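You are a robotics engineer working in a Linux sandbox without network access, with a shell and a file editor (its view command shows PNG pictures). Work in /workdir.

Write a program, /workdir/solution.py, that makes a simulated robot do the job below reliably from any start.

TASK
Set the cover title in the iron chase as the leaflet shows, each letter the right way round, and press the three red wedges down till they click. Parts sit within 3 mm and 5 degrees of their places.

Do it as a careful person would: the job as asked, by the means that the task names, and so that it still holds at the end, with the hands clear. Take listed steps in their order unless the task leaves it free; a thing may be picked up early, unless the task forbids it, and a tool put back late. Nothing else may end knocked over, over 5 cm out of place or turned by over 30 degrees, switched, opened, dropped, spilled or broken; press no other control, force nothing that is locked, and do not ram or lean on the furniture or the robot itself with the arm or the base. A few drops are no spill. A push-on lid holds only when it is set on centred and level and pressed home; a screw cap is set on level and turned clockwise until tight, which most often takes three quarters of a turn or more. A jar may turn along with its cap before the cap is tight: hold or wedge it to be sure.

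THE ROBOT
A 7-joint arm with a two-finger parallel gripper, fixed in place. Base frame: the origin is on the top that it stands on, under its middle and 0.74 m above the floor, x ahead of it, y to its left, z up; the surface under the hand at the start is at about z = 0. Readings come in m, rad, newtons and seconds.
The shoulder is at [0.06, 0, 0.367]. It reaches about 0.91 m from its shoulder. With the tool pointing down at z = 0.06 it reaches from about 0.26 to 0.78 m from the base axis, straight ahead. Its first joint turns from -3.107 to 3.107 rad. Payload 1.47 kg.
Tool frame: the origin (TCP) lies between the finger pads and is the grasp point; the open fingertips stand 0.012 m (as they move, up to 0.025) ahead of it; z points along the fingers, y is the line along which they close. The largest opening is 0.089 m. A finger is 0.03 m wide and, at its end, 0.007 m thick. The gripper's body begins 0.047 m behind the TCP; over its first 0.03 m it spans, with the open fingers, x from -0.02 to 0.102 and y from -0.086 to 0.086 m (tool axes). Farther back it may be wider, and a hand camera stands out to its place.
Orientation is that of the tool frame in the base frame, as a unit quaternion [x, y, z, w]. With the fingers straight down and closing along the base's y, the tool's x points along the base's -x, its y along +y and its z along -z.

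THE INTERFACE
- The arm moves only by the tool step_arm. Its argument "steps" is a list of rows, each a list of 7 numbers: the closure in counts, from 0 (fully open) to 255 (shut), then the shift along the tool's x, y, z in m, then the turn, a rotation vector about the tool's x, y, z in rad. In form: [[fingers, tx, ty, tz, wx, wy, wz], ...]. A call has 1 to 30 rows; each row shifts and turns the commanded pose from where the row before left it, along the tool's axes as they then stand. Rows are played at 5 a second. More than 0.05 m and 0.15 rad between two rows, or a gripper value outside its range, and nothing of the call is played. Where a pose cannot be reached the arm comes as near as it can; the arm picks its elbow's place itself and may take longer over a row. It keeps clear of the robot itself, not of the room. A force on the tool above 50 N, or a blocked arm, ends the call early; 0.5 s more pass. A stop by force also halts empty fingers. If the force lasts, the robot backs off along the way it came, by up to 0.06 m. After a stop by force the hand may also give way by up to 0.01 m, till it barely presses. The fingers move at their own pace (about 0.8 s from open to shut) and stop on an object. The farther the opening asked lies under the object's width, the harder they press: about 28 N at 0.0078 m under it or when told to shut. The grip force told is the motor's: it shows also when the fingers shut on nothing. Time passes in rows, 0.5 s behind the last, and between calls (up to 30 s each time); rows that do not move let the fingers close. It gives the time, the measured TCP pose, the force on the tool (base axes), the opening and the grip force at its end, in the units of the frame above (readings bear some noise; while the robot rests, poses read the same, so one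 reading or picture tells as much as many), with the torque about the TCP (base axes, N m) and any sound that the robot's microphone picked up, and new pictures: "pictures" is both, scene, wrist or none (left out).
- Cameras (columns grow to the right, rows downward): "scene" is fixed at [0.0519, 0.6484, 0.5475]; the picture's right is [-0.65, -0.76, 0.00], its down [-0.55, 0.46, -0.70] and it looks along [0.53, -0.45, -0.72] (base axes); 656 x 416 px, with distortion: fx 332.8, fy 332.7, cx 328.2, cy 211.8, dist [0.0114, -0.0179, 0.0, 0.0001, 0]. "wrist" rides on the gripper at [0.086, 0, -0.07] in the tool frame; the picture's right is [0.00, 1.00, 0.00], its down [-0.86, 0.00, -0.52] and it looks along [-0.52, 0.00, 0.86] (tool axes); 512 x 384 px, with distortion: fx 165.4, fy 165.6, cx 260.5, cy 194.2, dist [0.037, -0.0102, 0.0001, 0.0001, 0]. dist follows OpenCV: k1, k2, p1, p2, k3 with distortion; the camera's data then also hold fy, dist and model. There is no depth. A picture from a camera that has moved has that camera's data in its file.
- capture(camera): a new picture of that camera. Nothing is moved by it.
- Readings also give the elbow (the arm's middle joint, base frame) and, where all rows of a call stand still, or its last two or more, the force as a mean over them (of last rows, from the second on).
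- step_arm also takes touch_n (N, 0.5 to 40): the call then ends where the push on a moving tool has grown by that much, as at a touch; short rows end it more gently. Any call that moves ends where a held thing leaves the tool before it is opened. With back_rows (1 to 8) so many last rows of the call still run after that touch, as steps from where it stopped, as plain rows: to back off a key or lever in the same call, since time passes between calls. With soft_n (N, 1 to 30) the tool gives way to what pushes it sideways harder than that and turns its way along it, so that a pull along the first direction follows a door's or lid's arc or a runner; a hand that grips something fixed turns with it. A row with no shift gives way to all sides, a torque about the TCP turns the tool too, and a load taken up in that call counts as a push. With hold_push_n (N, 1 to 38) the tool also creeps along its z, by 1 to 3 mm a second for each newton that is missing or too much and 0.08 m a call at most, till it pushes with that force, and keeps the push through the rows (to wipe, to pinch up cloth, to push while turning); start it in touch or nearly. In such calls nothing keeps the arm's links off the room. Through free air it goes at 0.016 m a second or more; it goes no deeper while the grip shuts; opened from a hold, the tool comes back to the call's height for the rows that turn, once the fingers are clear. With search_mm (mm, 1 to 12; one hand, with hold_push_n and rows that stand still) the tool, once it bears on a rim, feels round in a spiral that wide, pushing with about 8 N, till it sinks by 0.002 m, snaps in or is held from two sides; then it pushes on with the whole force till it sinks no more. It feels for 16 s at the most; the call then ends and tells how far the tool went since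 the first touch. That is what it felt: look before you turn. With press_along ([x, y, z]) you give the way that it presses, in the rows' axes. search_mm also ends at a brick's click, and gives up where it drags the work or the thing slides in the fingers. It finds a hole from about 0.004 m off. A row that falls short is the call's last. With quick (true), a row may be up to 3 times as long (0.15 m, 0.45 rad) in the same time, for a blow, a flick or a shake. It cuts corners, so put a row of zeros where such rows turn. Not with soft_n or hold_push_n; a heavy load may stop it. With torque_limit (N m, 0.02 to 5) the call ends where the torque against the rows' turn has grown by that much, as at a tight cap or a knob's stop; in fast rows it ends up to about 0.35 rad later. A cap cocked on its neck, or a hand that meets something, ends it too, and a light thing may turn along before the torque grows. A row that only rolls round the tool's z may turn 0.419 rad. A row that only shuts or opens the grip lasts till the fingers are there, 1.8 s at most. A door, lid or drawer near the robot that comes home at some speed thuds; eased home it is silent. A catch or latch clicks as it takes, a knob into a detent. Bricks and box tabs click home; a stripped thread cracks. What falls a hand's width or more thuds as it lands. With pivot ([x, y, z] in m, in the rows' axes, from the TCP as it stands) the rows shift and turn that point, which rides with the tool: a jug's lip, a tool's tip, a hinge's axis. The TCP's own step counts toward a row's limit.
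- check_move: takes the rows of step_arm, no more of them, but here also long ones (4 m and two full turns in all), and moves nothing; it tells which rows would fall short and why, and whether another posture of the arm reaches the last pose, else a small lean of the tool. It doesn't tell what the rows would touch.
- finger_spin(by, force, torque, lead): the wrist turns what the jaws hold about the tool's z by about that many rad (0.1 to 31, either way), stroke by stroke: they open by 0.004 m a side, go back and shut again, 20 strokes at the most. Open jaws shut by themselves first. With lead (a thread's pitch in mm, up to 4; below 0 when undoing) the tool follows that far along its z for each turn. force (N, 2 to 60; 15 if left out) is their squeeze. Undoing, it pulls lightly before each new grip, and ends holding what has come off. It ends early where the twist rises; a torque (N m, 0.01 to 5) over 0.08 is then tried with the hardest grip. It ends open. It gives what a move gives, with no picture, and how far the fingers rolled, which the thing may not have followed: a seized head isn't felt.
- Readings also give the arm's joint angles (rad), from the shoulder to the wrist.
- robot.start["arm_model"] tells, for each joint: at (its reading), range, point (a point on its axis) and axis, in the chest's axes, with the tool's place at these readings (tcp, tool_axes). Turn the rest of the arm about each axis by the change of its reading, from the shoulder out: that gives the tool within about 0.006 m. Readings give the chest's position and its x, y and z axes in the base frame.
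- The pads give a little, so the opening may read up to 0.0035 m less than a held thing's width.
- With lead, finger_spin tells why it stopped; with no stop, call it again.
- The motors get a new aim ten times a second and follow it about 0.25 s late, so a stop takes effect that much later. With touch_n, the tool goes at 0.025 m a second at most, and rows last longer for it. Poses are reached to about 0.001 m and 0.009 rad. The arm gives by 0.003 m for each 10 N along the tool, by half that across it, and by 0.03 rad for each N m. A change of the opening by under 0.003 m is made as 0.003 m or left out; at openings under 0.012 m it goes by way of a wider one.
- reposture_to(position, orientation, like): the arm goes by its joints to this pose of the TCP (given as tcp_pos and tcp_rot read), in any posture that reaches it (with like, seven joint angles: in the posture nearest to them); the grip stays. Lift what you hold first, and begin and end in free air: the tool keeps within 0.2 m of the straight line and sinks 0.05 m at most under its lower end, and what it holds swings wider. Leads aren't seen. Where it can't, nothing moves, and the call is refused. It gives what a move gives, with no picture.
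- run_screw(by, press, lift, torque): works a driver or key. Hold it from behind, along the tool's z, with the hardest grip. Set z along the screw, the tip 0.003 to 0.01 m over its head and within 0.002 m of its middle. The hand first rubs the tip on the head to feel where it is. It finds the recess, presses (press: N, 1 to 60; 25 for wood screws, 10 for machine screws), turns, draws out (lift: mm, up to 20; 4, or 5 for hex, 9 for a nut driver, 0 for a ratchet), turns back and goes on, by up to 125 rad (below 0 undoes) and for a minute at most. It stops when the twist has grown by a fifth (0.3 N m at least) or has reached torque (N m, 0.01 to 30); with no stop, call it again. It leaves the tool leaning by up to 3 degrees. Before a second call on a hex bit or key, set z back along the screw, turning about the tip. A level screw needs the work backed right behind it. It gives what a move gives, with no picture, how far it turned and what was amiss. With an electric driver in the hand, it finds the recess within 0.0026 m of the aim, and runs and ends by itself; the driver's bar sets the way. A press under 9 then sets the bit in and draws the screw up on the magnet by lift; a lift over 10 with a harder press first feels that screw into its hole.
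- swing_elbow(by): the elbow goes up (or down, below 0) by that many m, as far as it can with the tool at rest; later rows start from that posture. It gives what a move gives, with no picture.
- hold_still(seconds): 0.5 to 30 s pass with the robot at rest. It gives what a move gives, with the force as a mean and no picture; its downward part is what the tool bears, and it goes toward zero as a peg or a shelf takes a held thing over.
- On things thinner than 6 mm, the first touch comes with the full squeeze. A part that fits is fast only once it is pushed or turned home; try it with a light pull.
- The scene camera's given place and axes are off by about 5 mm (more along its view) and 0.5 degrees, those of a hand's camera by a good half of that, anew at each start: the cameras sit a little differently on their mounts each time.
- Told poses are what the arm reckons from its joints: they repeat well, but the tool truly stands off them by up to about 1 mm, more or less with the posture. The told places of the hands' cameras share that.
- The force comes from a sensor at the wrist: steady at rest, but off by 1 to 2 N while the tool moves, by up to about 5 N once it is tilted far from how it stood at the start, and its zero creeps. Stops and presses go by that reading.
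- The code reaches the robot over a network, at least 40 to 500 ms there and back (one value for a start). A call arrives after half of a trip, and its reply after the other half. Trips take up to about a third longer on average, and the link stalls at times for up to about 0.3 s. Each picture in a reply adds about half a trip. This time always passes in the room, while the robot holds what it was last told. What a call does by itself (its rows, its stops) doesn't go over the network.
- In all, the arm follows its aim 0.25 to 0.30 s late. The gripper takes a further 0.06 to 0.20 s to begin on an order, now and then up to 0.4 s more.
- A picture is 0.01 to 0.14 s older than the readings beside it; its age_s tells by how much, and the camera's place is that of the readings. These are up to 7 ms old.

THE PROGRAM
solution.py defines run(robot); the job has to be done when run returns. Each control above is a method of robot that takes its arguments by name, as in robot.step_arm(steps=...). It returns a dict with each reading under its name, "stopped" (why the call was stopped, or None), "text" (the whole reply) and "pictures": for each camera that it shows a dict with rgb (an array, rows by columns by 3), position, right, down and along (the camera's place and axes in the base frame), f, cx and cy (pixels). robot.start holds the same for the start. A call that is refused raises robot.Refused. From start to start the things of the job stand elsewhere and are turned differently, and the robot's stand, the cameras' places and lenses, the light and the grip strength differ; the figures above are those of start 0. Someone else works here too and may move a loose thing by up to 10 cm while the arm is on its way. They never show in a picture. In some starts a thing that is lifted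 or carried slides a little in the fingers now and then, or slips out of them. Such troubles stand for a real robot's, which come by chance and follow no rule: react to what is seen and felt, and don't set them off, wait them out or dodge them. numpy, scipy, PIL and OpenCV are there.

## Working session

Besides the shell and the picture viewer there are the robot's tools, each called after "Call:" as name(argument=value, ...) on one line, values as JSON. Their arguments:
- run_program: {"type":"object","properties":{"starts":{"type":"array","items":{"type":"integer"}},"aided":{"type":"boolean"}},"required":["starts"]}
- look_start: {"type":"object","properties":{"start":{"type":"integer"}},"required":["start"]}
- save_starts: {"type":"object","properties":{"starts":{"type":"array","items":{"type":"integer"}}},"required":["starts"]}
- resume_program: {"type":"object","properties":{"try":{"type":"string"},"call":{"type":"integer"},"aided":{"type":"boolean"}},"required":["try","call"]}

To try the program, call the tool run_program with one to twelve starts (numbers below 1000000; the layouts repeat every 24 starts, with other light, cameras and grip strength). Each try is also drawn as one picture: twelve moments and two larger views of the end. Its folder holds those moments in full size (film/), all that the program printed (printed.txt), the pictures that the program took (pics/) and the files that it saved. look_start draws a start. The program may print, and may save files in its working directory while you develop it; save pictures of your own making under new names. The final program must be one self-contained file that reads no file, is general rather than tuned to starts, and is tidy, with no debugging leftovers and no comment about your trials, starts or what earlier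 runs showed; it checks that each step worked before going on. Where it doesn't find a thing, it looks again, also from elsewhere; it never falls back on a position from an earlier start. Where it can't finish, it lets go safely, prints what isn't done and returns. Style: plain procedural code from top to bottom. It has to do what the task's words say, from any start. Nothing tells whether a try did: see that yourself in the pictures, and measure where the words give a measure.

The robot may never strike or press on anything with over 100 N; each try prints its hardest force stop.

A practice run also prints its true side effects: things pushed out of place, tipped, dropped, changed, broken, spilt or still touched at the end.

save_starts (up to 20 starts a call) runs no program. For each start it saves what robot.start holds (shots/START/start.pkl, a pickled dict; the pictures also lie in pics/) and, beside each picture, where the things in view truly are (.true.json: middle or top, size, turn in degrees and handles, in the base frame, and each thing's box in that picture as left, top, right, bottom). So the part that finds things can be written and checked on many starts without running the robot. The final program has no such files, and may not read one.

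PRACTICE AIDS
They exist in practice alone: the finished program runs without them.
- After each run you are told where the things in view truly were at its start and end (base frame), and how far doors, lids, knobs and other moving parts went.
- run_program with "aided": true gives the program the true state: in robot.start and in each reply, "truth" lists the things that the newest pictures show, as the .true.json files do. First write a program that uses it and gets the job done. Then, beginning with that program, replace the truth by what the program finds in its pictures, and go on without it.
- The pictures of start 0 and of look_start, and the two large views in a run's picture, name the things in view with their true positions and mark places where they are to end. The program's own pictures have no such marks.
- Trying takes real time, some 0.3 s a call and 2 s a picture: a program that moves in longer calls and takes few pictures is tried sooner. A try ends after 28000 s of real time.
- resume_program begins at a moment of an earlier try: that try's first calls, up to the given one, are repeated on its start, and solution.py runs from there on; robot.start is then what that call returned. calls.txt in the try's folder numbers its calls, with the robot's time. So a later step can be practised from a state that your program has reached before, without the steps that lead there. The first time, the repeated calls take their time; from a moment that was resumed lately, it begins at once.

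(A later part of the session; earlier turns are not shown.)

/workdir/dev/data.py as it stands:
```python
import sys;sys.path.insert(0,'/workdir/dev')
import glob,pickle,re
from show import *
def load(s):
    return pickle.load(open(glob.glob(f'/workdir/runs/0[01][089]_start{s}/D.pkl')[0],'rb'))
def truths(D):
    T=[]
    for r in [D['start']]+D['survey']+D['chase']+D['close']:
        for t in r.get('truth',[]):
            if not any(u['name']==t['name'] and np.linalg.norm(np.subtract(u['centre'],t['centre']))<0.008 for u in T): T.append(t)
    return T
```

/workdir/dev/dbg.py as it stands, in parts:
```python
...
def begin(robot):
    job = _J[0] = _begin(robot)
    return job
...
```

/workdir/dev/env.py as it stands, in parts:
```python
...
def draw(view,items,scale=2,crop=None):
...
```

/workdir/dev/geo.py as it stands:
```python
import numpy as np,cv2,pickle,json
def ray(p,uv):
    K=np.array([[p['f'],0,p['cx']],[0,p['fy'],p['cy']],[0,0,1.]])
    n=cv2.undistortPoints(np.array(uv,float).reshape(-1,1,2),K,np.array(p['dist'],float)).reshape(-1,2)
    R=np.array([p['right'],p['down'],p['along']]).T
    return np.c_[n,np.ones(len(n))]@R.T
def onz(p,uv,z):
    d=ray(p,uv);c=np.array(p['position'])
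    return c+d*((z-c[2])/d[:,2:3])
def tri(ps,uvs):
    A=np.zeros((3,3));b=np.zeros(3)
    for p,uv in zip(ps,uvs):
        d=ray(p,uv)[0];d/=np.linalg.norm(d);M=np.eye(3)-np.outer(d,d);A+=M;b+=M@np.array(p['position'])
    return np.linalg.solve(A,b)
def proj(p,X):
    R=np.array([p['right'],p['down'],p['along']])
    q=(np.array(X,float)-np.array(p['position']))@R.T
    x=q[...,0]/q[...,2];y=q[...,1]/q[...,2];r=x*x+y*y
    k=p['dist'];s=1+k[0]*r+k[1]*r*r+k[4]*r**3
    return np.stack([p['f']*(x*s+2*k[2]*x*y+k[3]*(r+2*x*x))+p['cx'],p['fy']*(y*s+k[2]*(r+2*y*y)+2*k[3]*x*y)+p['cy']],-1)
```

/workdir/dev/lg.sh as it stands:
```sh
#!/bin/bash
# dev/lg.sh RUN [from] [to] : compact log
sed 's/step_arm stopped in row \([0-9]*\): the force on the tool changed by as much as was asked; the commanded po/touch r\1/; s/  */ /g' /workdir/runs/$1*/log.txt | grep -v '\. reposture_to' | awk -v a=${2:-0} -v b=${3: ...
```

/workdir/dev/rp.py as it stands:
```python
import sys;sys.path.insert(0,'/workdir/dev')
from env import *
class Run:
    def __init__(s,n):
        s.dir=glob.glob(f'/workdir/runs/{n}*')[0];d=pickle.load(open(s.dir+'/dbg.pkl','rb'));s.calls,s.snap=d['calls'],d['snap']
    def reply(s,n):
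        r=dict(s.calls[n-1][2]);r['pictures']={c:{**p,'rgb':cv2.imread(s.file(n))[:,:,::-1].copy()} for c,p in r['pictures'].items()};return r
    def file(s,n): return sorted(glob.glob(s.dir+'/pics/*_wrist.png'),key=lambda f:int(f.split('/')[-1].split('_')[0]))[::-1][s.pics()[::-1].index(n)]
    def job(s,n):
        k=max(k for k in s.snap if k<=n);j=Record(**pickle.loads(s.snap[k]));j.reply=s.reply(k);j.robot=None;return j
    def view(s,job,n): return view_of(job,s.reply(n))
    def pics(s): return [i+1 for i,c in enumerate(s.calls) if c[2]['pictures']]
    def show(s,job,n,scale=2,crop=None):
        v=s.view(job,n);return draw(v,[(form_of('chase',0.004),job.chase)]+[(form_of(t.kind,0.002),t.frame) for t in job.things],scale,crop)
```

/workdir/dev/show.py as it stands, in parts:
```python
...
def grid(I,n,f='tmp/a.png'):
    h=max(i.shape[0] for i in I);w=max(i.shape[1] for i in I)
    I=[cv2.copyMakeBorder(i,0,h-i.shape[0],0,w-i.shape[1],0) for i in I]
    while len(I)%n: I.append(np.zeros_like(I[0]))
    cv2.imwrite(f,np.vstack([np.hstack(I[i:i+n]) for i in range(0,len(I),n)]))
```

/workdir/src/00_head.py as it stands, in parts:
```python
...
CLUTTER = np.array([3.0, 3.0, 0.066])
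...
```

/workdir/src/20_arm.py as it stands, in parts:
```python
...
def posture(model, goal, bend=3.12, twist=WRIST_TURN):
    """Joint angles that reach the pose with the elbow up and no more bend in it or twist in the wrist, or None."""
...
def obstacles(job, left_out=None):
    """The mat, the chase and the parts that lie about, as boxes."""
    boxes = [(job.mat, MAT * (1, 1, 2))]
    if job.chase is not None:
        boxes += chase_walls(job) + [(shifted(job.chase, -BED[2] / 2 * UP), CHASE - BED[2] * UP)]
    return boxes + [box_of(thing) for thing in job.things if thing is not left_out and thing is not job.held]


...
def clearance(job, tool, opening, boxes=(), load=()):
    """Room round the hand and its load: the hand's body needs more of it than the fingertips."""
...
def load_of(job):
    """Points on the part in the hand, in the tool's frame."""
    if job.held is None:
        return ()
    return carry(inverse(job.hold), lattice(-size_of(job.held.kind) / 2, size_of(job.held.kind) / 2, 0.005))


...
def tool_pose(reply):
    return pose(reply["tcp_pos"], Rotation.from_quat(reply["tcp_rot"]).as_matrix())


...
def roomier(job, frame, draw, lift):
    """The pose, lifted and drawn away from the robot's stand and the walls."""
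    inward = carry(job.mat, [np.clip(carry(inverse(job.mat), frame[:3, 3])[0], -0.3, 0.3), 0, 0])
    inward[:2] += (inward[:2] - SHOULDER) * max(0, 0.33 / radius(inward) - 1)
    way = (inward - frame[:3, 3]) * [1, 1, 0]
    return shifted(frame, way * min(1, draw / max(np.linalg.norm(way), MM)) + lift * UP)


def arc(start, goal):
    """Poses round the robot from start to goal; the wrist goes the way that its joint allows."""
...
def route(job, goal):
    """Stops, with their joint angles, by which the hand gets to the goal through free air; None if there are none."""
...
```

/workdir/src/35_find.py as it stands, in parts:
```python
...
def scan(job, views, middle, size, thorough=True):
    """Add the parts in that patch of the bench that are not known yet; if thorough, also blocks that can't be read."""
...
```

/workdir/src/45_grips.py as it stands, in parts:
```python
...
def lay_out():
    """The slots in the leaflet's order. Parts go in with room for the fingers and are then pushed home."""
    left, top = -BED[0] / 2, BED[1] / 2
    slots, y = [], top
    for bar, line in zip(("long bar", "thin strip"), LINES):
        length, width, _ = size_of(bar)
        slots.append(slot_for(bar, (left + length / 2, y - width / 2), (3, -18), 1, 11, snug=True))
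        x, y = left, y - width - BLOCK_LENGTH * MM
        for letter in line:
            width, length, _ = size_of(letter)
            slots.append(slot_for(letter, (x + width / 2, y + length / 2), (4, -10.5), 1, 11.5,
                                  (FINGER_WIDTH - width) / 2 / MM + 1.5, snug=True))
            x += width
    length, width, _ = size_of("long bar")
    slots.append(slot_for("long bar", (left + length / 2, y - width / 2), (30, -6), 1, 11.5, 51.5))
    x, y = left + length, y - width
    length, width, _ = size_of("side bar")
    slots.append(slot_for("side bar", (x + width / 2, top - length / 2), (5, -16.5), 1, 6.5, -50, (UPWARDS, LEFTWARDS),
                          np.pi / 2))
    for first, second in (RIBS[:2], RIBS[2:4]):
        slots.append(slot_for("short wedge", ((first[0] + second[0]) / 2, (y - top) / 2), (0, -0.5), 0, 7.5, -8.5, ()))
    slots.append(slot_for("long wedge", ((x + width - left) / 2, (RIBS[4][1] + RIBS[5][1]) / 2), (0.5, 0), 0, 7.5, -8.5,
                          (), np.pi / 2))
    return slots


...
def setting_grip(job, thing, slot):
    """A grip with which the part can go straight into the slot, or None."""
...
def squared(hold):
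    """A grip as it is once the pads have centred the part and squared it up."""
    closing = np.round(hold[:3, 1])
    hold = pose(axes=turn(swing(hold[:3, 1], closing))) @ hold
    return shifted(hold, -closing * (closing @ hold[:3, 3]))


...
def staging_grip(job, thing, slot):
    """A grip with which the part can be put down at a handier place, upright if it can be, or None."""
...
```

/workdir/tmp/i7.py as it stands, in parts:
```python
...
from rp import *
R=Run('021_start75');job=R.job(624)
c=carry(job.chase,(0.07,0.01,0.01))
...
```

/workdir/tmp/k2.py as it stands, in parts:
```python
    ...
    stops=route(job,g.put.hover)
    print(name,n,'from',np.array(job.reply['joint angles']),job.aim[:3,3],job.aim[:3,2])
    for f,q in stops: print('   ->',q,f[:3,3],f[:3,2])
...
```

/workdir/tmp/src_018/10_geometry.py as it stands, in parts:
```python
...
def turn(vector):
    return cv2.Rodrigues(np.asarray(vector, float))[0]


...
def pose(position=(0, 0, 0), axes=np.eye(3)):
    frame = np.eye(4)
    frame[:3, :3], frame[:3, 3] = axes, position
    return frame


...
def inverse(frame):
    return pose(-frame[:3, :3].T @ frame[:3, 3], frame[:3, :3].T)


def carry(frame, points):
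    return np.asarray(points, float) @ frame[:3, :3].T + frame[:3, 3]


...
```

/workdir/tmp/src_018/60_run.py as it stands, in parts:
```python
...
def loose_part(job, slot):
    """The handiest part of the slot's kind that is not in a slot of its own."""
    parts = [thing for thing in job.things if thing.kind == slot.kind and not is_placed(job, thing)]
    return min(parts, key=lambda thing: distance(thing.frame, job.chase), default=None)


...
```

```bash
cd /workdir; export OMP_NUM_THREADS=1 OPENBLAS_NUM_THREADS=1; cat dev/show.py | head -20; cat > tmp/k3.py <<'E'
import sys;sys.path.insert(0,'/workdir/dev')
from rp import *
R=Run('021_start75');job=R.job(624)
ns=[n for n in R.pics() if 618<n<636 or 684<n<700]
print(ns)
ims=[]
for n in ns:
    v=R.view(job,n);t=[t for t in R.job(max(n,624) if n<650 else 689).things if t.kind=='long wedge'][0]
    c=t.frame[:3,3] if n not in (621,635,686,699) else carry(tool_pose(R.reply(n)),[0,0,0.025])
    im=draw(v,[],5,(c,400));cv2.putText(im,str(n),(5,20),0,0.7,(0,0,255),2);ims.append(im)
grid(ims,4)
E
python tmp/k3.py; cat src/35_find.py
```

```text
import sys;sys.path.insert(0,'/workdir/dev')
from geo import *
def br(im,g=0.65):
    im=im[:,:,::-1].astype(float);return (np.clip(im/np.percentile(im,99.5),0,1)**g*255).astype(np.uint8)
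def grid(I,n,f='tmp/a.png'):
    h=max(i.shape[0] for i in I);w=max(i.shape[1] for i in I)
    I=[cv2.copyMakeBorder(i,0,h-i.shape[0],0,w-i.shape[1],0) for i in I]
    while len(I)%n: I.append(np.zeros_like(I[0]))
    cv2.imwrite(f,np.vstack([np.hstack(I[i:i+n]) for i in range(0,len(I),n)]))
[621, 627, 630, 635, 686, 691, 694, 699]


# ---------------------------------------------------------------- finding the bench

def outline_filter(size, yaw, cell, rim):
    """A filter that weighs the inside of a turned rectangle against a rim round it."""
    half = int((np.linalg.norm(size[:2]) / 2 + rim) / cell) + 1
    ticks = np.arange(-half, half + 1) * cell
    over = (np.abs(np.stack(np.meshgrid(ticks, ticks), -1) @ turn((0, 0, yaw))[:2, :2]) - size[:2] / 2).max(-1)
    inside, around = over < 0, (over > 0.3 * rim) & (over < rim)
    return np.float32(inside / inside.sum() - around / around.sum())


def level_prior(z):
    """For a thing that lies flat with its middle at that height."""
    return lambda frame: (np.r_[0, 0, z - frame[2, 3], swing(frame[:3, 2], UP)], np.diag([1e3, 1e3, 1e10, 1e9, 1e9, 1]))


def find_mat(views):
    """The mat is warmer in colour than the table; its y axis points away from the robot."""
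    cell = 0.005
    xs, ys = np.meshgrid(np.arange(-0.5, 1.1, cell), np.arange(-1.0, 1.1, cell))
    grid = np.stack([xs, ys, np.full_like(xs, MAT[2])], -1)
    warming = 0
    for view in views:
        places = pixels(view, grid)
        free = cv2.erode(sample(view.free, places), np.ones((5, 5))) > 0.9
        warming = warming + 4 * slope(blurred(sample(view.chroma.sum(-1), places), 1.0)) * free
    best = (-np.inf, None)
    for yaw in np.radians(np.arange(0, 180, 1.5)):
        score = 0
        for normal, (depth, length) in ((np.exp(1j * yaw), MAT[:2] / 2), (1j * np.exp(1j * yaw), MAT[1::-1] / 2)):
            kernel = np.zeros((201, 201), np.float32)
            for side in (1, -1):
                line = (side * depth + 1j * np.arange(-length, length, cell)) * normal / cell + (100.5 + 100.5j)
                kernel[line.imag.astype(int), line.real.astype(int)] = -side
            step = np.float32(np.clip((warming * normal.conj()).real, -0.4, 0.4))
            score = score + cv2.filter2D(step, -1, kernel, borderType=cv2.BORDER_CONSTANT)
        if score.max() > best[0]:
            best = (score.max(), flat(xs.flat[score.argmax()], ys.flat[score.argmax()], 0, yaw))
    mat = best[1]
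    return mat if mat[:2, 1] @ (mat[:2, 3] - SHOULDER) > 0 else mat @ flat(0, 0, 0, np.pi)


def refit_mat(job, views):
    slab = fit(views, form_of("mat", 0.01), shifted(job.mat, MAT[2] / 2 * UP), level_prior(MAT[2] / 2),
               fixtures(job), spreads=(10, 8, 5, 3, 2, 1))
    job.mat = flat(*slab[:2, 3], 0, yaw_of(slab[:3, 0]))


def find_leaflet(job, views):
    """The leaflet leans back behind the mat; job.leaflet is the middle of its foot."""
    board = pose(axes=turn((LEAFLET_SLOPE, 0, 0))) @ pose((0, LEAFLET[1] / 2, 0))
    frames = np.array([job.mat @ flat(slide, LEAFLET_FOOT, 0, yaw) @ board
                       for slide in (-0.06, -0.03, 0, 0.03, 0.06) for yaw in np.radians(np.arange(-3, 3.1, 1))])
    job.leaflet = search(views, form_of("leaflet", 0.015), frames, 0.018, 0.002)[0][1] @ inverse(board)


# ---------------------------------------------------------------- finding the things on it

def within(frame, size, point):
    return (np.abs(carry(inverse(frame), point)[..., :2]) < size[:2] / 2).all(-1)


def floor_height(job):
    return job.chase[2, 3] + CHASE[2] / 2 - BED[2]


def chase_walls(job):
    """The walls and ribs of the chase, as boxes."""
    wall, middle = (CHASE[0] - BED[0]) / 2, (CHASE + BED) / 4
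    boxes = [((side * middle[0], 0, 0), (wall, *CHASE[1:])) for side in (1, -1)]
    boxes += [((0, side * middle[1], 0), (CHASE[0], wall, CHASE[2])) for side in (1, -1)]
    boxes += [((x, y, 0), (*(RIB if y < -0.05 else RIB[::-1]), CHASE[2])) for x, y in RIBS]
    return [(job.chase @ pose(place), np.array(size)) for place, size in boxes]


def ground(job, point):
    """The height of what a part would stand on there."""
    if job.chase is not None and within(job.chase, CHASE, point):
        return floor_height(job) + (0 if within(job.chase, BED, point) else BED[2])
    return MAT[2] if within(job.mat, MAT, point) else 0.0


def tilt_of(kind, frame):
    """The turn that would lay the part flat."""
    return swing(frame[:3, :3] @ up_of(kind, frame[:3, :3]), UP)


def resting_prior(job, kind, guess, firm):
    """If firm, the part lies flat on the ground. Else it has the guess's tilt and height, unless seen far from them."""
    def prior(frame):
        if firm:
            rise = ground(job, frame[:3, 3]) + height_of(kind, frame[:3, :3]) - frame[2, 3]
            return np.r_[0, 0, rise, tilt_of(kind, frame)], np.diag([1e4, 1e4, 2e7, 1e6, 1e6, 10])
        tilt, rise = swing(frame[:3, :3] @ guess[2, :3], UP), guess[2, 3] - frame[2, 3]
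        level, low = 4 / (0.05 ** 2 + tilt @ tilt), 4 / (0.002 ** 2 + rise ** 2)
        return np.r_[0, 0, rise, tilt], np.diag([1e4, 1e4, low, level, level, 10])
    return prior


def lies_flat(job, kind, frame):
    rise = frame[2, 3] - height_of(kind, frame[:3, :3]) - ground(job, frame[:3, 3])
    return np.linalg.norm(tilt_of(kind, frame)) < 0.02 and abs(rise) < 1.5 * MM


def is_sunk(job, kind, frame):
    """Whether a part in that pose would reach into the mat."""
    core = size_of(kind) / 2 - (WEDGE_TAPER.max() if kind in WEDGES else MM)
    points = carry(frame, lattice(-core, core, 0.005))
    return (within(job.mat, MAT - 0.005, points) & (points[:, 2] < MAT[2] - 0.003)).any()


def resting_poses(job, kind, spot, axes, yaws):
    """Ways for a part to rest at the spot: flat on the ground or, at the mat's edge, across it."""
    flats = [turn((0, 0, yaw)) @ axes for yaw in yaws]
    options = [(turned, ground(job, spot)) for turned in flats]
    local = carry(inverse(job.mat), spot)
    for side in (0, 1):
        outward = np.sign(local[side]) * job.mat[:3, side]
        beyond = abs(local[side]) - MAT[side] / 2
        for turned in flats:
            extent = np.abs(outward @ turned) @ size_of(kind) / 2
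            if -0.012 < beyond < extent + 0.012:
                tilt = min(0.4, MAT[2] / (extent + np.clip(beyond, 0.3 * extent, extent)))
                options += [(turn(tilt * np.cross(UP, outward)) @ turned, 0.0), (turned, MAT[2] - ground(job, spot))]
    return np.array([pose((*spot[:2], base + height_of(kind, turned)), turned) for turned, base in options])


def sharpness(view, point):
    """Pixels for each square millimetre of the bench at that point."""
    middle, ahead, aside = pixels(view, point + MM * np.array([(0, 0, 0), (1, 0, 0), (0, 1, 0)]))
    return abs(((ahead - middle) * np.conj(aside - middle)).imag)


def views_on(job, views, point, count):
    """The views that show the point best."""
    ring = point + corners_of((0.03, 0.03, 0.01))
    worth = [sharpness(view, point) * (sample(view.free, pixels(view, ring))
                                       * ~hidden(ring, eye_of(view)[:3, 3], fixtures(job))).mean() ** 2
             for view in views]
    return [views[i] for i in np.argsort(worth)[::-1][:count] if worth[i] > max(0.06, 0.1 * max(worth))]


def cue_maps(job, views, middle, size):
    """The bench from above: redness and yellowness as against the mat's, and where corners are."""
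    xs, ys = np.meshgrid(*(np.arange(-half, half, CELL) for half in np.asarray(size) / 2))
    grid = carry(pose((*middle[:2], 0.02), job.mat[:3, :3]), np.stack([xs, ys, 0 * xs], -1))
    total, weight = np.zeros(xs.shape + (3,), np.float32), np.zeros(xs.shape, np.float32)
    for view in views:
        places, eye = pixels(view, grid), eye_of(view)[:3, 3]
        free = sample(view.free, places) > 0.9
        free[free] = ~hidden(eye + (grid[free] - eye) * eye[2] / (eye[2] - 0.02), eye, fixtures(job))
        edges = sample(view.edges, places) * free
        edges *= np.abs(edges) ** 3
        corners = blurred(np.abs(edges), 3.5) - np.abs(blurred(edges, 3.5))
        share = np.float32(free * (eye[2] - 0.02) ** 2 / np.linalg.norm(grid - eye, axis=-1) ** 4)
        total += share[..., None] * np.dstack([sample(view.chroma, places) - job.tint, corners])
        weight += share
    red, yellow, corners = cv2.split(total / (weight[..., None] + 1))
    return Record(grid=grid, red=red, yellow=yellow, corners=corners, weight=weight)


def tint_of(job, views):
    """The mat's colour, which the other colours are measured against."""
    points = carry(job.mat, list(product(np.linspace(-0.42, 0.42, 40), np.linspace(-0.14, 0.14, 14), [MAT[2]])))
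    return np.median(np.concatenate([sample(view.chroma, pixels(view, points))[sample(view.free, pixels(view, points)) > 0.9]
                                     for view in views]), axis=0)


def hue_of(job, views, kind, frame, boxes):
    """A part's redness and yellowness."""
    core = carry(frame, lattice(-0.35 * size_of(kind), 0.35 * size_of(kind), 0.004))
    colours = [[job.tint]]
    for view in views:
        places = pixels(view, core)
        shown = (sample(view.free, places) > 0.9) & ~hidden(core, eye_of(view)[:3, 3], boxes)
        colours.append(sample(view.chroma, places)[shown])
    return np.median(np.concatenate(colours), axis=0) - job.tint


def peaks(maps, cue, size, least):
    """Spots and turns at which a rectangle of that size stands out in the cue, the clearest first."""
    yaws = np.arange(0, np.pi, 0.01 / max(size)) if size[0] != size[1] else [0.0]
    scores = np.array([cv2.filter2D(np.float32(cue), -1, outline_filter(np.array(size), yaw, CELL, 0.012)) for yaw in yaws])
    best = scores.max(0)
    rows, columns = np.nonzero((best == cv2.dilate(best, np.ones((9, 9)))) & (best > least))
    across = yaw_of(maps.grid[0, 1] - maps.grid[0, 0])
    return [(maps.grid[row, column], across + yaws[scores[:, row, column].argmax()])
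            for row, column in sorted(zip(rows, columns), key=lambda cell: -best[cell])]


def find_chase(job, views):
    """The chase is a grey rectangle, and its red ribs tell which way round it lies."""
    maps = cue_maps(job, views, job.mat[:3, 3], MAT[:2] + 0.2)
    grey = np.clip(-maps.yellow, 0, 0.2) * within(job.mat, MAT, maps.grid)
    spot, yaw = peaks(maps, grey, CHASE[:2], 0.0)[0]
    frames = np.array([flat(*spot[:2], CHASE_LEVEL, yaw + quarter + swerve)
                       for quarter in (0, np.pi / 2) for swerve in np.arange(-0.3, 0.31, 0.03)])
    views = views_on(job, views, spot, 4)
    frame = search(views, form_of("chase", 0.008), frames, 0.045, 0.003)[0][1]
    frame = fit(views, form_of("chase", 0.004), frame, level_prior(CHASE_LEVEL), spreads=(3, 2, 1.2))
    ribs = np.c_[RIBS, np.zeros(len(RIBS))]
    return max((frame, frame @ flat(0, 0, 0, np.pi)),
               key=lambda option: sum(sample(blurred(view.chroma[..., 0], 2), pixels(view, carry(option, ribs))).sum()
                                      for view in views))


def box_of(thing):
    return thing.frame, size_of(thing.kind)


def appraise(job, views, kind, frame, others, loose=False):
    """Fit a part of that kind from that pose, and weigh the evidence for it."""
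    form = form_of(kind, 0.003 if kind in BARS else 0.002)
    boxes = [box_of(thing) for thing in others if distance(thing.frame, frame) < 0.16] + fixtures(job)[:1]
    if distance(job.chase, frame) < 0.2:
        boxes += chase_walls(job)
    firm = lies_flat(job, kind, frame) and not loose
    frame = fit(views, form, frame, resting_prior(job, kind, frame, firm), boxes, spreads=(1.5, 1.0, 0.7, 0.5))
    match, seen = support(views, form, frame, boxes)
    read = legibility(views, kind, frame) if kind in LETTERS else 0.0
    hue, ranges = hue_of(job, views, kind, frame, boxes), np.array(HUES.get(kind, HUES["block"]))
    off_colour = np.abs(hue - np.clip(hue, *ranges.T)).max()
    merit = (match - 0.3) * seen * (1 + max(read, 0) ** 2) * (1 if firm else 0.9)
    return Record(kind=kind, frame=frame, match=match, seen=seen, read=read, off_colour=off_colour, merit=merit,
                  real=match > 0.45 and seen > 12 and off_colour < 0.15 and not is_sunk(job, kind, frame), examined=False)


def candidates(job, views, options, spot, yaws, reach, others):
    """The parts that could explain the spot, out of the options (kind and way of lying); the best first."""
    trials = []
    for kind, axes in options:
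        frames = resting_poses(job, kind, spot, axes, yaws)
        form = form_of(kind, 0.007 if kind in BARS else 0.004)
        trials += [(score, kind, frame) for score, frame in search(views[:3], form, frames, reach, 0.002)[:3]]
    trials.sort(key=lambda trial: -trial[0])
    found = [appraise(job, views, kind, frame, others) for _, kind, frame in trials[:8]]
    found.sort(key=lambda thing: -thing.merit)
    found += [appraise(job, views, thing.kind, thing.frame, others, loose=True) for thing in found[:2]]
    return sorted((thing for thing in found if thing.real), key=lambda thing: -thing.merit)


def recognise(job, views, options, spot, yaws, reach):
    """The best of the candidates that has its kind's colour and is none of the known parts, or None."""
    return next((thing for thing in candidates(job, views, options, spot, yaws, reach, job.things)
                 if thing.off_colour == 0 and thing.match > 0.5
                 and not any(overlap(thing, other) for other in job.things)), None)


def overlap(thing, other):
    core = size_of(thing.kind) / 2 - 0.003
    return gap_to_box(carry(thing.frame, lattice(-core, core, 0.006)), *box_of(other)).min() < -MM


def lying(kinds):
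    return [(kind, axes) for kind in kinds for axes in ways_to_lie(kind)[:1 if kind in BARS else None]]


def upright(kinds):
    return [(kind, np.eye(3)) for kind in kinds]


def unaccounted(job, kinds):
    """Those of the kinds of which a part has not been found."""
    return [kind for kind in kinds if sum(thing.kind == kind for thing in job.things) < STOCK.count(kind)]


def scan(job, views, middle, size, thorough=True):
    """Add the parts in that patch of the bench that are not known yet; if thorough, also blocks that can't be read."""
    maps = cue_maps(job, views, middle, size)

    def free(points, berth):
        room = np.full(points.shape[:-1], 1.0)
        for frame, sides in [box_of(thing) for thing in job.things] + chase_walls(job):
            room = np.minimum(room, gap_to_box(points * (1, 1, 0) + frame[2, 3] * UP, frame, sides))
        return room > berth

    def try_spots(cue, footprint, least, options, legible=-1.0):
        for spot, yaw in peaks(maps, cue, footprint, least):
            kinds = [kind for kind, _ in options()]
            near = views_on(job, views, spot, 4)
            if kinds and near and free(spot, 0.003 if kinds[0] not in LETTERS else 0.008):
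                yaws = yaw + np.arange(-0.08, 0.09, 0.04) if kinds[0] in BARS else np.arange(0, 2 * np.pi, np.pi / 12)
                thing = recognise(job, near, options(), spot, yaws, 0.01)
                if thing and thing.read > legible:
                    job.things.append(thing)

    def any_way(kinds):
        return lambda: upright(kinds) + lying(kinds) if unaccounted(job, kinds) else []

    try_spots(np.clip(maps.red - maps.yellow - 0.45, 0, 0.3), (0.034, 0.019), 0.12, any_way(WEDGES))
    try_spots(np.clip(maps.yellow - maps.red - 0.15, 0, 0.2), (0.098, 0.016), 0.05, any_way(["side bar"]))
    try_spots(np.clip(maps.red, 0, 0.25), (0.129, 0.014), 0.06, any_way(["long bar", "thin strip"]))
    wooden = maps.corners * (maps.yellow > -0.2)
    try_spots(wooden, (0.022, 0.022), 0.03, lambda: upright(LETTERS) if unaccounted(job, LETTERS) else [], LEGIBLE)
    if thorough and unaccounted(job, LETTERS):
        try_spots(wooden * free(maps.grid, 0.006), (0.022, 0.022), 0.02,
                  lambda: upright(unaccounted(job, LETTERS)) + lying(unaccounted(job, LETTERS)))
```

View /workdir/tmp/a.png

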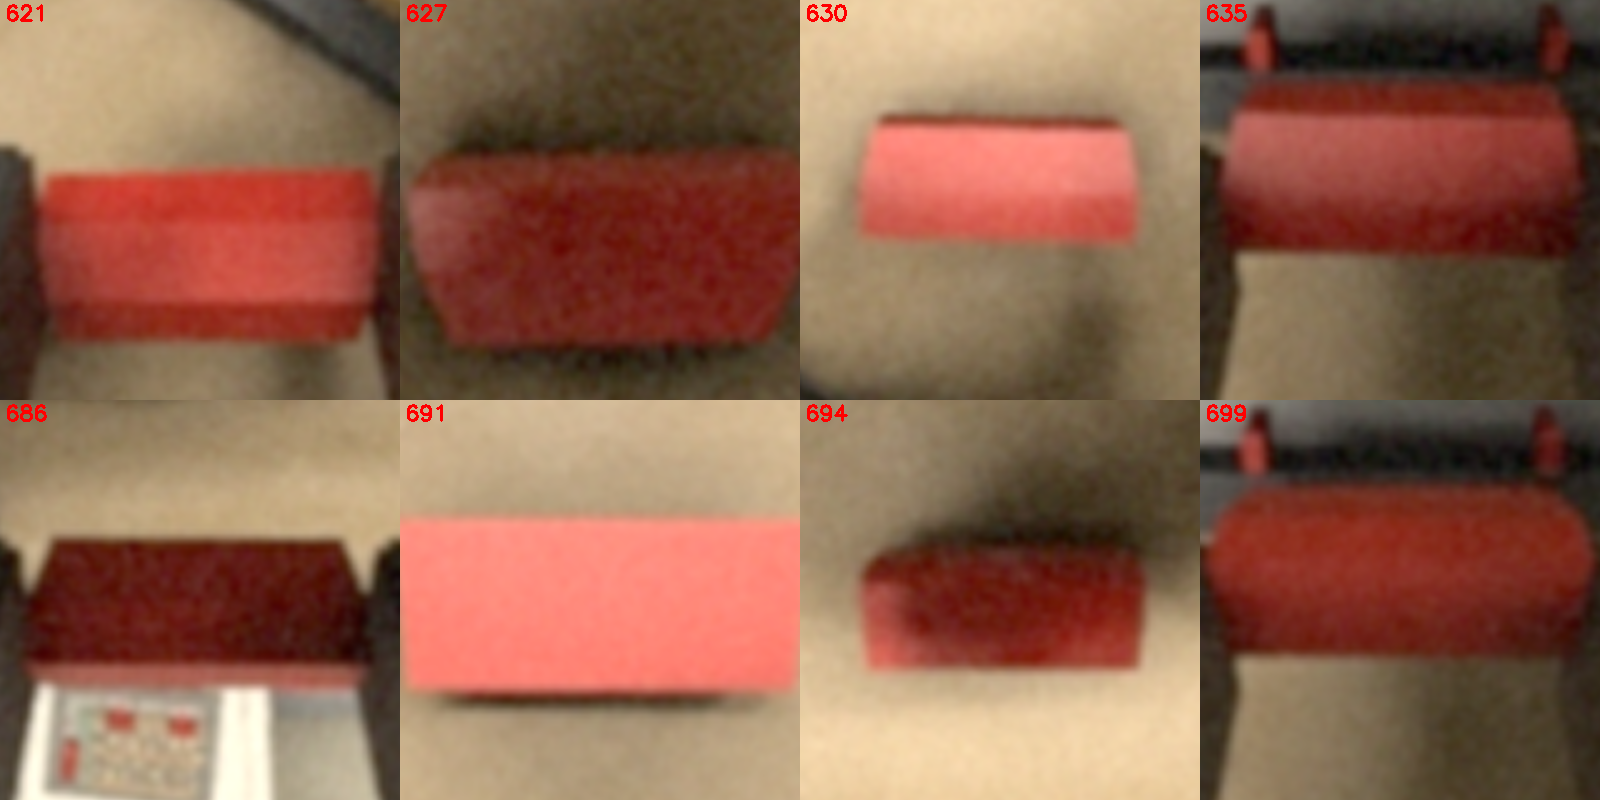

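```bash
cd /workdir; export OMP_NUM_THREADS=1 OPENBLAS_NUM_THREADS=1; cat > tmp/k4.py <<'E'
import sys;sys.path.insert(0,'/workdir/dev')
from rp import *
np.set_printoptions(precision=3,suppress=True,linewidth=200)
R=Run('021_start75')
for n,took,held in ((654,662,True),(718,721,False)):
    job=R.job(n)
    slot=job.slots[-1]
    thing=loose_part(job,slot)
    if n==718: thing.frame=thing.frame@pose((0.0007,0.0026,-0.0006),turn(np.radians((6.6,-0.5,0.2))))
    g=staging_grip(job,thing,slot)
    job.reply=R.reply(took);job.aim=job.tool=tool_pose(job.reply)
    goal=g.hover
    if held: job.held=thing;job.hold=squared(g.hold);thing.frame=job.tool@inverse(job.hold);goal=g.put.hover
    print('from',np.array(job.reply['joint angles']),job.aim[:3,3],job.aim[:3,2],'goal',goal[:3,3],goal[:3,2],posture(job.model,goal), 'mat',carry(inverse(job.mat),goal[:3,3]))
    boxes, load, opening = obstacles(job) + [(pose(), CLUTTER)], load_of(job), job.reply["opening"]
    print([clearance(job,f,opening,boxes,load) for f in (job.aim,goal)])
    for draw_, lift in ((0, 0.03), (0.06, 0.05), (0.06, 0), (0, 0.10), (0.12, 0.10), (0.06, 0.16)):
        frames = arc(*(roomier(job, frame, draw_, lift) for frame in (job.aim, goal))) + [goal]
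        print(draw_,lift)
        for f in frames: print('   ',posture(job.model, f, 3.15, 3.0),'%.3f'%clearance(job,f,opening,boxes,load))
    print(route(job,goal))
E
python tmp/k4.py
```

```text
from [1.105 0.501 0.012 2.217 0.654 0.309 1.696] [0.278 0.453 0.082] [-0.097  0.238 -0.966] goal [0.269 0.45  0.082] [ 0.123  0.858 -0.499] [ 0.584  0.993  0.291  2.46  -0.462 -1.162 -0.403] mat [-0.149 -0.033  0.082]
[np.float64(0.01719319477429585), 0.02]
0 0.03
    [1.085 0.418 0.019 2.24  0.556 0.361 1.786] 0.020
    [1.125 0.407 0.05  2.287 1.292 0.189 0.455] 0.020
    [ 1.085  0.409  0.061  2.262  2.114  0.245 -1.046] 0.020
    [ 1.022  0.395  0.046  2.355  2.503  0.491 -2.156] 0.020
    None 0.020
    [ 0.584  0.993  0.291  2.46  -0.462 -1.162 -0.403] 0.020
0.06 0.05
    [1.033 0.394 0.015 2.197 0.49  0.434 1.806] 0.020
    [1.066 0.371 0.036 2.278 1.099 0.241 0.59 ] 0.020
    [ 1.047  0.375  0.048  2.259  1.892  0.255 -0.858] 0.020
    [ 0.982  0.366  0.036  2.322  2.344  0.46  -2.026] 0.020
    [ 0.928  0.387  0.017  2.425  2.523  0.762 -2.93 ] 0.020
    [ 0.584  0.993  0.291  2.46  -0.462 -1.162 -0.403] 0.020
0.06 0
    [1.04  0.527 0.025 2.17  0.606 0.336 1.693] 0.017
    [1.056 0.522 0.065 2.197 1.366 0.196 0.321] 0.011
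    [ 1.001  0.523  0.076  2.184  2.11   0.28  -1.117] 0.005
    [ 0.934  0.517  0.061  2.275  2.448  0.531 -2.181] 0.007
    None 0.020
    [ 0.584  0.993  0.291  2.46  -0.462 -1.162 -0.403] 0.020
0 0.1
    [1.069 0.242 0.009 2.248 0.406 0.519 1.932] 0.020
    [1.119 0.198 0.016 2.375 0.875 0.276 0.858] 0.020
    [ 1.152  0.199  0.023  2.365  1.715  0.209 -0.598] 0.020
    [ 1.098  0.188  0.008  2.4    2.317  0.366 -1.905] 0.020
    [ 1.053  0.188 -0.016  2.512  2.566  0.654 -2.867] 0.020
    [ 0.584  0.993  0.291  2.46  -0.462 -1.162 -0.403] 0.020
0.12 0.1
    [1.022 0.276 0.01  2.196 0.401 0.547 1.895] 0.020
    [1.057 0.231 0.017 2.324 0.848 0.313 0.833] 0.020
    [ 1.079  0.229  0.026  2.329  1.615  0.245 -0.555] 0.020
    [ 1.025  0.223  0.017  2.357  2.196  0.387 -1.834] 0.020
    [ 0.964  0.229  0.001  2.455  2.458  0.66  -2.814] 0.020
    [ 0.584  0.993  0.291  2.46  -0.462 -1.162 -0.403] 0.020
0.06 0.16
    [1.01  0.158 0.007 2.158 0.328 0.696 1.973] 0.020
    [1.032 0.085 0.008 2.325 0.62  0.436 1.051] 0.020
    [ 1.087  0.063  0.005  2.393  1.23   0.273 -0.165] 0.020
    [ 1.075  0.062 -0.003  2.393  1.938  0.313 -1.531] 0.020
    [ 1.011  0.056 -0.016  2.466  2.337  0.53  -2.637] 0.020
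    [ 0.584  0.993  0.291  2.46  -0.462 -1.162 -0.403] 0.020
None
from [ 0.998  0.482 -0.005  2.234  0.01   0.426 -1.159] [0.317 0.393 0.075] [-0.001 -0.002 -1.   ] goal [0.303 0.522 0.082] [ 0.117  0.858 -0.5  ] [ 0.316  1.157  0.658  2.254 -0.327 -0.86  -0.735] mat [-0.219  0.002  0.082]
[0.02, 0.02]
0 0.03
    [ 0.992  0.401 -0.     2.243 -0.     0.499 -1.151] 0.020
    [ 1.031  0.404  0.02   2.327  0.491  0.191 -1.392] 0.020
    [ 1.05   0.473  0.093  2.185  1.697  0.114 -2.339] 0.020
    [ 0.987  0.51   0.092  2.134  2.386  0.33  -2.893] 0.020
    [ 0.937  0.569  0.106  2.178  2.607  0.667 -2.977] 0.020
    [ 0.316  1.157  0.658  2.254 -0.327 -0.86  -0.735] 0.020
0.06 0.05
    [ 1.017  0.331 -0.     2.274 -0.     0.538 -1.126] 0.020
    [ 1.049  0.332  0.014  2.363  0.422  0.222 -1.308] 0.020
    [ 1.089  0.404  0.073  2.237  1.595  0.113 -2.209] 0.020
    [ 1.022  0.45   0.076  2.163  2.348  0.307 -2.825] 0.020
    [ 0.976  0.508  0.077  2.2    2.594  0.641 -2.931] 0.020
    [ 0.316  1.157  0.658  2.254 -0.327 -0.86  -0.735] 0.020
0.06 0
    [ 1.017  0.466 -0.     2.264 -0.     0.413 -1.126] 0.020
    [ 1.052  0.485  0.045  2.319  0.631  0.114 -1.498] 0.016
    [ 0.982  0.566  0.173  2.115  1.966  0.077 -2.636] 0.015
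    None 0.018
    [ 0.473  1.074  0.488  2.237 -0.404 -0.915 -0.513] 0.020
    [ 0.316  1.157  0.658  2.254 -0.327 -0.86  -0.735] 0.020
0 0.1
    [ 0.992  0.233 -0.     2.229 -0.     0.682 -1.151] 0.020
    [ 1.012  0.211  0.006  2.344  0.297  0.363 -1.216] 0.020
    [ 1.095  0.26   0.03   2.32   1.184  0.159 -1.811] 0.020
    [ 1.07   0.323  0.043  2.201  2.128  0.257 -2.568] 0.020
    [ 1.026  0.374  0.04   2.225  2.521  0.557 -2.808] 0.020
    [ 0.316  1.157  0.658  2.254 -0.327 -0.86  -0.735] 0.020
0.12 0.1
    [ 1.017  0.212 -0.     2.259 -0.     0.673 -1.126] 0.020
    [ 1.034  0.194  0.005  2.369  0.292  0.351 -1.191] 0.020
    [ 1.116  0.251  0.031  2.334  1.204  0.147 -1.814] 0.020
    [ 1.081  0.317  0.043  2.208  2.153  0.253 -2.584] 0.020
    [ 1.03   0.372  0.04   2.228  2.528  0.557 -2.813] 0.020
    [ 0.316  1.157  0.658  2.254 -0.327 -0.86  -0.735] 0.020
0.06 0.16
    [ 1.017  0.095 -0.     2.208 -0.     0.84  -1.126] 0.020
    [ 1.02   0.056  0.003  2.335  0.209  0.521 -1.114] 0.020
    [ 1.093  0.083  0.006  2.39   0.778  0.237 -1.415] 0.020
    [ 1.134  0.165  0.016  2.264  1.822  0.205 -2.215] 0.020
    [ 1.077  0.225  0.017  2.238  2.408  0.446 -2.645] 0.020
    [ 0.316  1.157  0.658  2.254 -0.327 -0.86  -0.735] 0.020
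None
```

```bash
cd /workdir; for d in runs/01[5-9]* runs/021*; do b=$(basename $d); [ -f $d/log.txt ] && dev/lg.sh $b | grep -B3 -A0 -E "! .*left the tool" | cut -c1-130 | sed "s/^/$b /"; done; for d in runs/01[5-9]* runs/021*; do b=$(basename $d); [ -f $d/log.txt ] && dev/lg.sh $b | grep "in hand" | python -c "
import sys,re
for l in sys.stdin:
    v=[float(x) for x in re.findall(r'-?\d+\.\d+',l)][1:]
    if max(map(abs,v[:3]))>2.2 or max(map(abs,v[3:]))>3.5: print('$b',l.strip())
"; done; cat tmp/p3.py
```

```text
017_start60  356 935.0 free_hand
017_start60  357 935.0 . hold_still [0.04, 0.37, 0.73, 2.54, -0.68, 0.4, -0.25]
017_start60  357 936.1 put_down
017_start60  358 936.1 ! step_arm stopped in row 5: the held thing left the tool; the commanded pose is now the measured one [ 0.3 -0.3 0.2]
017_start60 --
017_start60  454 1190.2 . hold_still [-1.38, -0.41, 2.36, 2.52, 0.74, 0.43, -1.3]
017_start60  454 1191.4 put_down
017_start60  455 1193.0 in hand [ 0.4 -0.0 0.1] [ 0.0 0.2 -0.0]
017_start60  456 1193.0 ! step_arm stopped in row 13: the held thing left the tool; the commanded pose is now the measured on [ 0.1 -0.5 0.8]
021_start75  32 68.7 refresh [-0.4 -0.6 -0.3] [-0.0 -0.0 0.1]
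021_start75  32 68.7 set_in [long bar [415.2 147.5 15.0] m0.73 r0.00] <long bar>
021_start75  35 74.7 refresh [-0.1 0.1 0.0] [ 0.0 -0.0 -0.1]
021_start75  38 79.9 ! step_arm stopped in row 5: the held thing left the tool; the commanded pose is now the measured one [0.2 0.1 0.0]
021_start75 --
021_start75  601 1272.3 refresh [-0.0 0.1 0.0] [0.0 0.0 0.0]
021_start75  604 1281.1 took: opening 50.0 width 49.2 q [-0.8 0.1 -0.1 2.8 0.5 0.5 0.5]
021_start75  604 1281.1 put_down
021_start75  605 1281.1 ! reposture_to the held thing left the tool; the commanded pose is now the measured one [-0.4 -0.6 -0.4]
021_start76  335 867.0 set_in [I [275.8 654.4 17.5] m0.73 r0.87] <I>
021_start76  338 872.1 refresh [-0.1 0.0 0.1] [ 0.0 -0.0 -0.0]
021_start76  341 880.8 took: opening 30.0 width 30.0 q [ 1.3 1.1 0.0 1.1 -0.0 1.0 1.1]
021_start76  342 880.8 ! reposture_to the held thing left the tool; the commanded pose is now the measured one [ 0.4 0.1 -0.7]
018_start54 271 795.2 in hand [-6.2 -0.0 13.0] [-0.0 5.0 0.0]
018_start54 293 847.6 in hand [-9.0 -0.1 7.8] [-0.0 9.6 0.0]
018_start54 302 870.9 in hand [-3.5 -0.0 10.3] [-0.0 4.8 -0.0]
018_start55 300 908.2 in hand [-8.2 -0.0 13.9] [-0.0 4.7 -0.0]
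018_start55 319 954.9 in hand [-8.5 0.0 6.0] [ 0.0 11.2 0.0]
018_start55 328 979.2 in hand [-8.3 0.0 9.4] [ 0.0 0.2 -0.0]
018_start55 349 1035.3 in hand [-8.6 0.0 6.1] [ 0.0 10.0 0.0]
018_start55 358 1059.3 in hand [-8.4 0.0 9.2] [ 0.0 0.2 -0.0]
018_start55 377 1106.1 in hand [-8.7 0.0 5.8] [ 0.0 10.9 0.0]
018_start55 386 1130.0 in hand [-6.0 0.0 13.5] [ 0.0 5.5 -0.1]
018_start56 240 674.3 in hand [ 0.4 0.0 -2.4] [ 0.0 -1.4 -0.0]
018_start56 290 812.8 in hand [-0.0 0.4 2.8] [ 0.2 -1.3 0.2]
018_start60 185 534.7 in hand [0.7 0.1 2.6] [-0.0 0.4 0.0]
018_start60 324 930.7 in hand [-0.3 -0.1 2.3] [-0.1 -0.7 -0.0]
018_start60 366 1049.7 in hand [ 1.9 0.0 -5.1] [ 0.2 11.0 -0.2]
021_start75 699 1475.6 in hand [ 1.8 -0.0 -1.2] [-0.1 -8.7 -0.0]
021_start75 703 1483.5 in hand [ 0.3 -0.2 -1.0] [ 0.2 -4.2 -0.1]
021_start75 860 1781.0 in hand [ 1.8 -0.0 -1.0] [ -0.1 -13.5 0.0]
021_start77 94 233.6 in hand [-1.4 0.1 7.7] [ 0.0 17.2 0.3]
021_start77 542 1343.7 in hand [ 0.0 -0.3 2.4] [-0.3 0.1 -0.0]
021_start78 456 1109.0 in hand [-0.8 0.3 2.9] [ 0.2 -1.4 -0.3]
import sys;sys.path.insert(0,'dev')
from env import *
from multiprocessing import Pool
S=pickle.load(open('tmp/scan.pkl','rb'))
def one(s):
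    D=load(s);job=begin(Record(start=D['start']));job.mat,job.leaflet,job.tint,job.chase,job.things=S[s]
    out=[];t0=time.time();rng=np.random.default_rng(s)
    for i,slot in enumerate(job.slots):
        thing=loose_part(job,slot);f0=thing.frame;res='';tt=time.time()
        for k in range(6):
            thing.frame=pose(f0[:3,3]+rng.normal(0,1,3)*(.0012,.0012,0)*(k>0),turn(rng.normal(0,1,3)*(np.array([.015,.015,.02]) if not lies_flat(job,thing.kind,f0) else np.array([0,0,.02]))*(k>0))@f0[:3,:3])
            if setting_grip(job,thing,slot): res+='.'
            else: res+='s' if staging_grip(job,thing,slot) else 'X'
        if 'X' in res or time.time()-tt>15: out.append(f'   {slot.kind}: {res} at {np.round(f0[:3,3]*1e3)} up {np.round(f0[2,:3],2)} yaw {np.degrees(yaw_of(f0[:3,0])):.0f} {time.time()-tt:.0f}s')
        thing.frame=job.chase@slot.place
    return f'layout {s-24} {time.time()-t0:.0f}s '+'\n'.join(out)
if __name__=='__main__':
    with Pool(2) as p:
        for m in p.imap(one,[int(a) for a in sys.argv[1:]] or range(24,48)): print(m,flush=True)
```

```bash
cd /workdir; export OMP_NUM_THREADS=1 OPENBLAS_NUM_THREADS=1; cat > tmp/k5.py <<'E'
import sys;sys.path.insert(0,'dev')
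from env import *
S=pickle.load(open('tmp/scan.pkl','rb'))
s=32
D=load(s);job=begin(Record(start=D['start']));job.mat,job.leaflet,job.tint,job.chase,job.things=S[s]
for slot in job.slots:
    thing=loose_part(job,slot);g=setting_grip(job,thing,slot)
    if g:
        hold=pose(axes=g.same).T@g.hold;job.held=thing
        r=[]
        for sw,dz in ((0,0),(0.05,0),(-0.05,0),(0.1,0),(-0.1,0),(0.15,0),(-0.15,0),(0,-0.002)):
            pad=pose((0,0,0.018))
            h=hold@pad@pose((0,0,-dz),turn((0,sw,0)))@inverse(pad)
            r.append(clearance(job,job.chase@slot.entry@h,g.width,obstacles(job))*1e3)
        print(slot.kind,np.array(r));job.held=None
    thing.frame=job.chase@slot.place
E
python tmp/k5.py
```

```text
long bar [5.5  5.31 5.31 5.15 5.15 4.84 4.84 4.93]
N [ 1.    0.55  0.55  0.1   0.1  -0.36 -0.36 -1.  ]
E [ 1.    0.55  0.55  0.1   0.1  -0.36 -0.36 -1.  ]
D [ 1.    0.55  0.55  0.1   0.1  -0.36 -0.36 -1.  ]
R [ 1.    0.55  0.55  0.1   0.1  -0.36 -0.36 -1.  ]
A [ 1.    0.55  0.55  0.1   0.1  -0.36 -0.36 -1.  ]
G [ 1.    1.    0.55  1.    0.1   0.99 -0.36 -1.  ]
thin strip [5.   5.   5.   5.   5.   4.83 4.83 5.  ]
* [ 1.    0.55  0.55  0.1   0.1  -0.36 -0.36 -1.  ]
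Y [ 1.    0.55  0.55  0.1   0.1  -0.36 -0.36 -1.  ]
R [ 1.    0.55  0.55  0.1   0.1  -0.36 -0.36 -1.  ]
I [ 1.    0.55  0.55  0.1   0.1  -0.36 -0.36 -1.  ]
D [ 1.    0.55  0.55  0.1   0.1  -0.36 -0.36 -1.  ]
* [ 1.    1.45  0.55  1.89  0.1   2.3  -0.36 -1.  ]
long bar [2.   1.55 1.55 1.1  1.1  0.65 0.65 0.  ]
side bar [-0.5  -1.24 -0.3  -1.96 -0.09 -2.66  0.14 -2.5 ]
short wedge [ 0.09 -0.65 -0.27 -1.32 -0.62 -1.74 -0.95 -1.91]
short wedge [ 0.09 -0.65 -0.27 -1.32 -0.62 -1.74 -0.95 -1.91]
long wedge [ 0.07 -0.67 -0.3  -1.23 -0.66 -1.56 -1.   -1.93]
```

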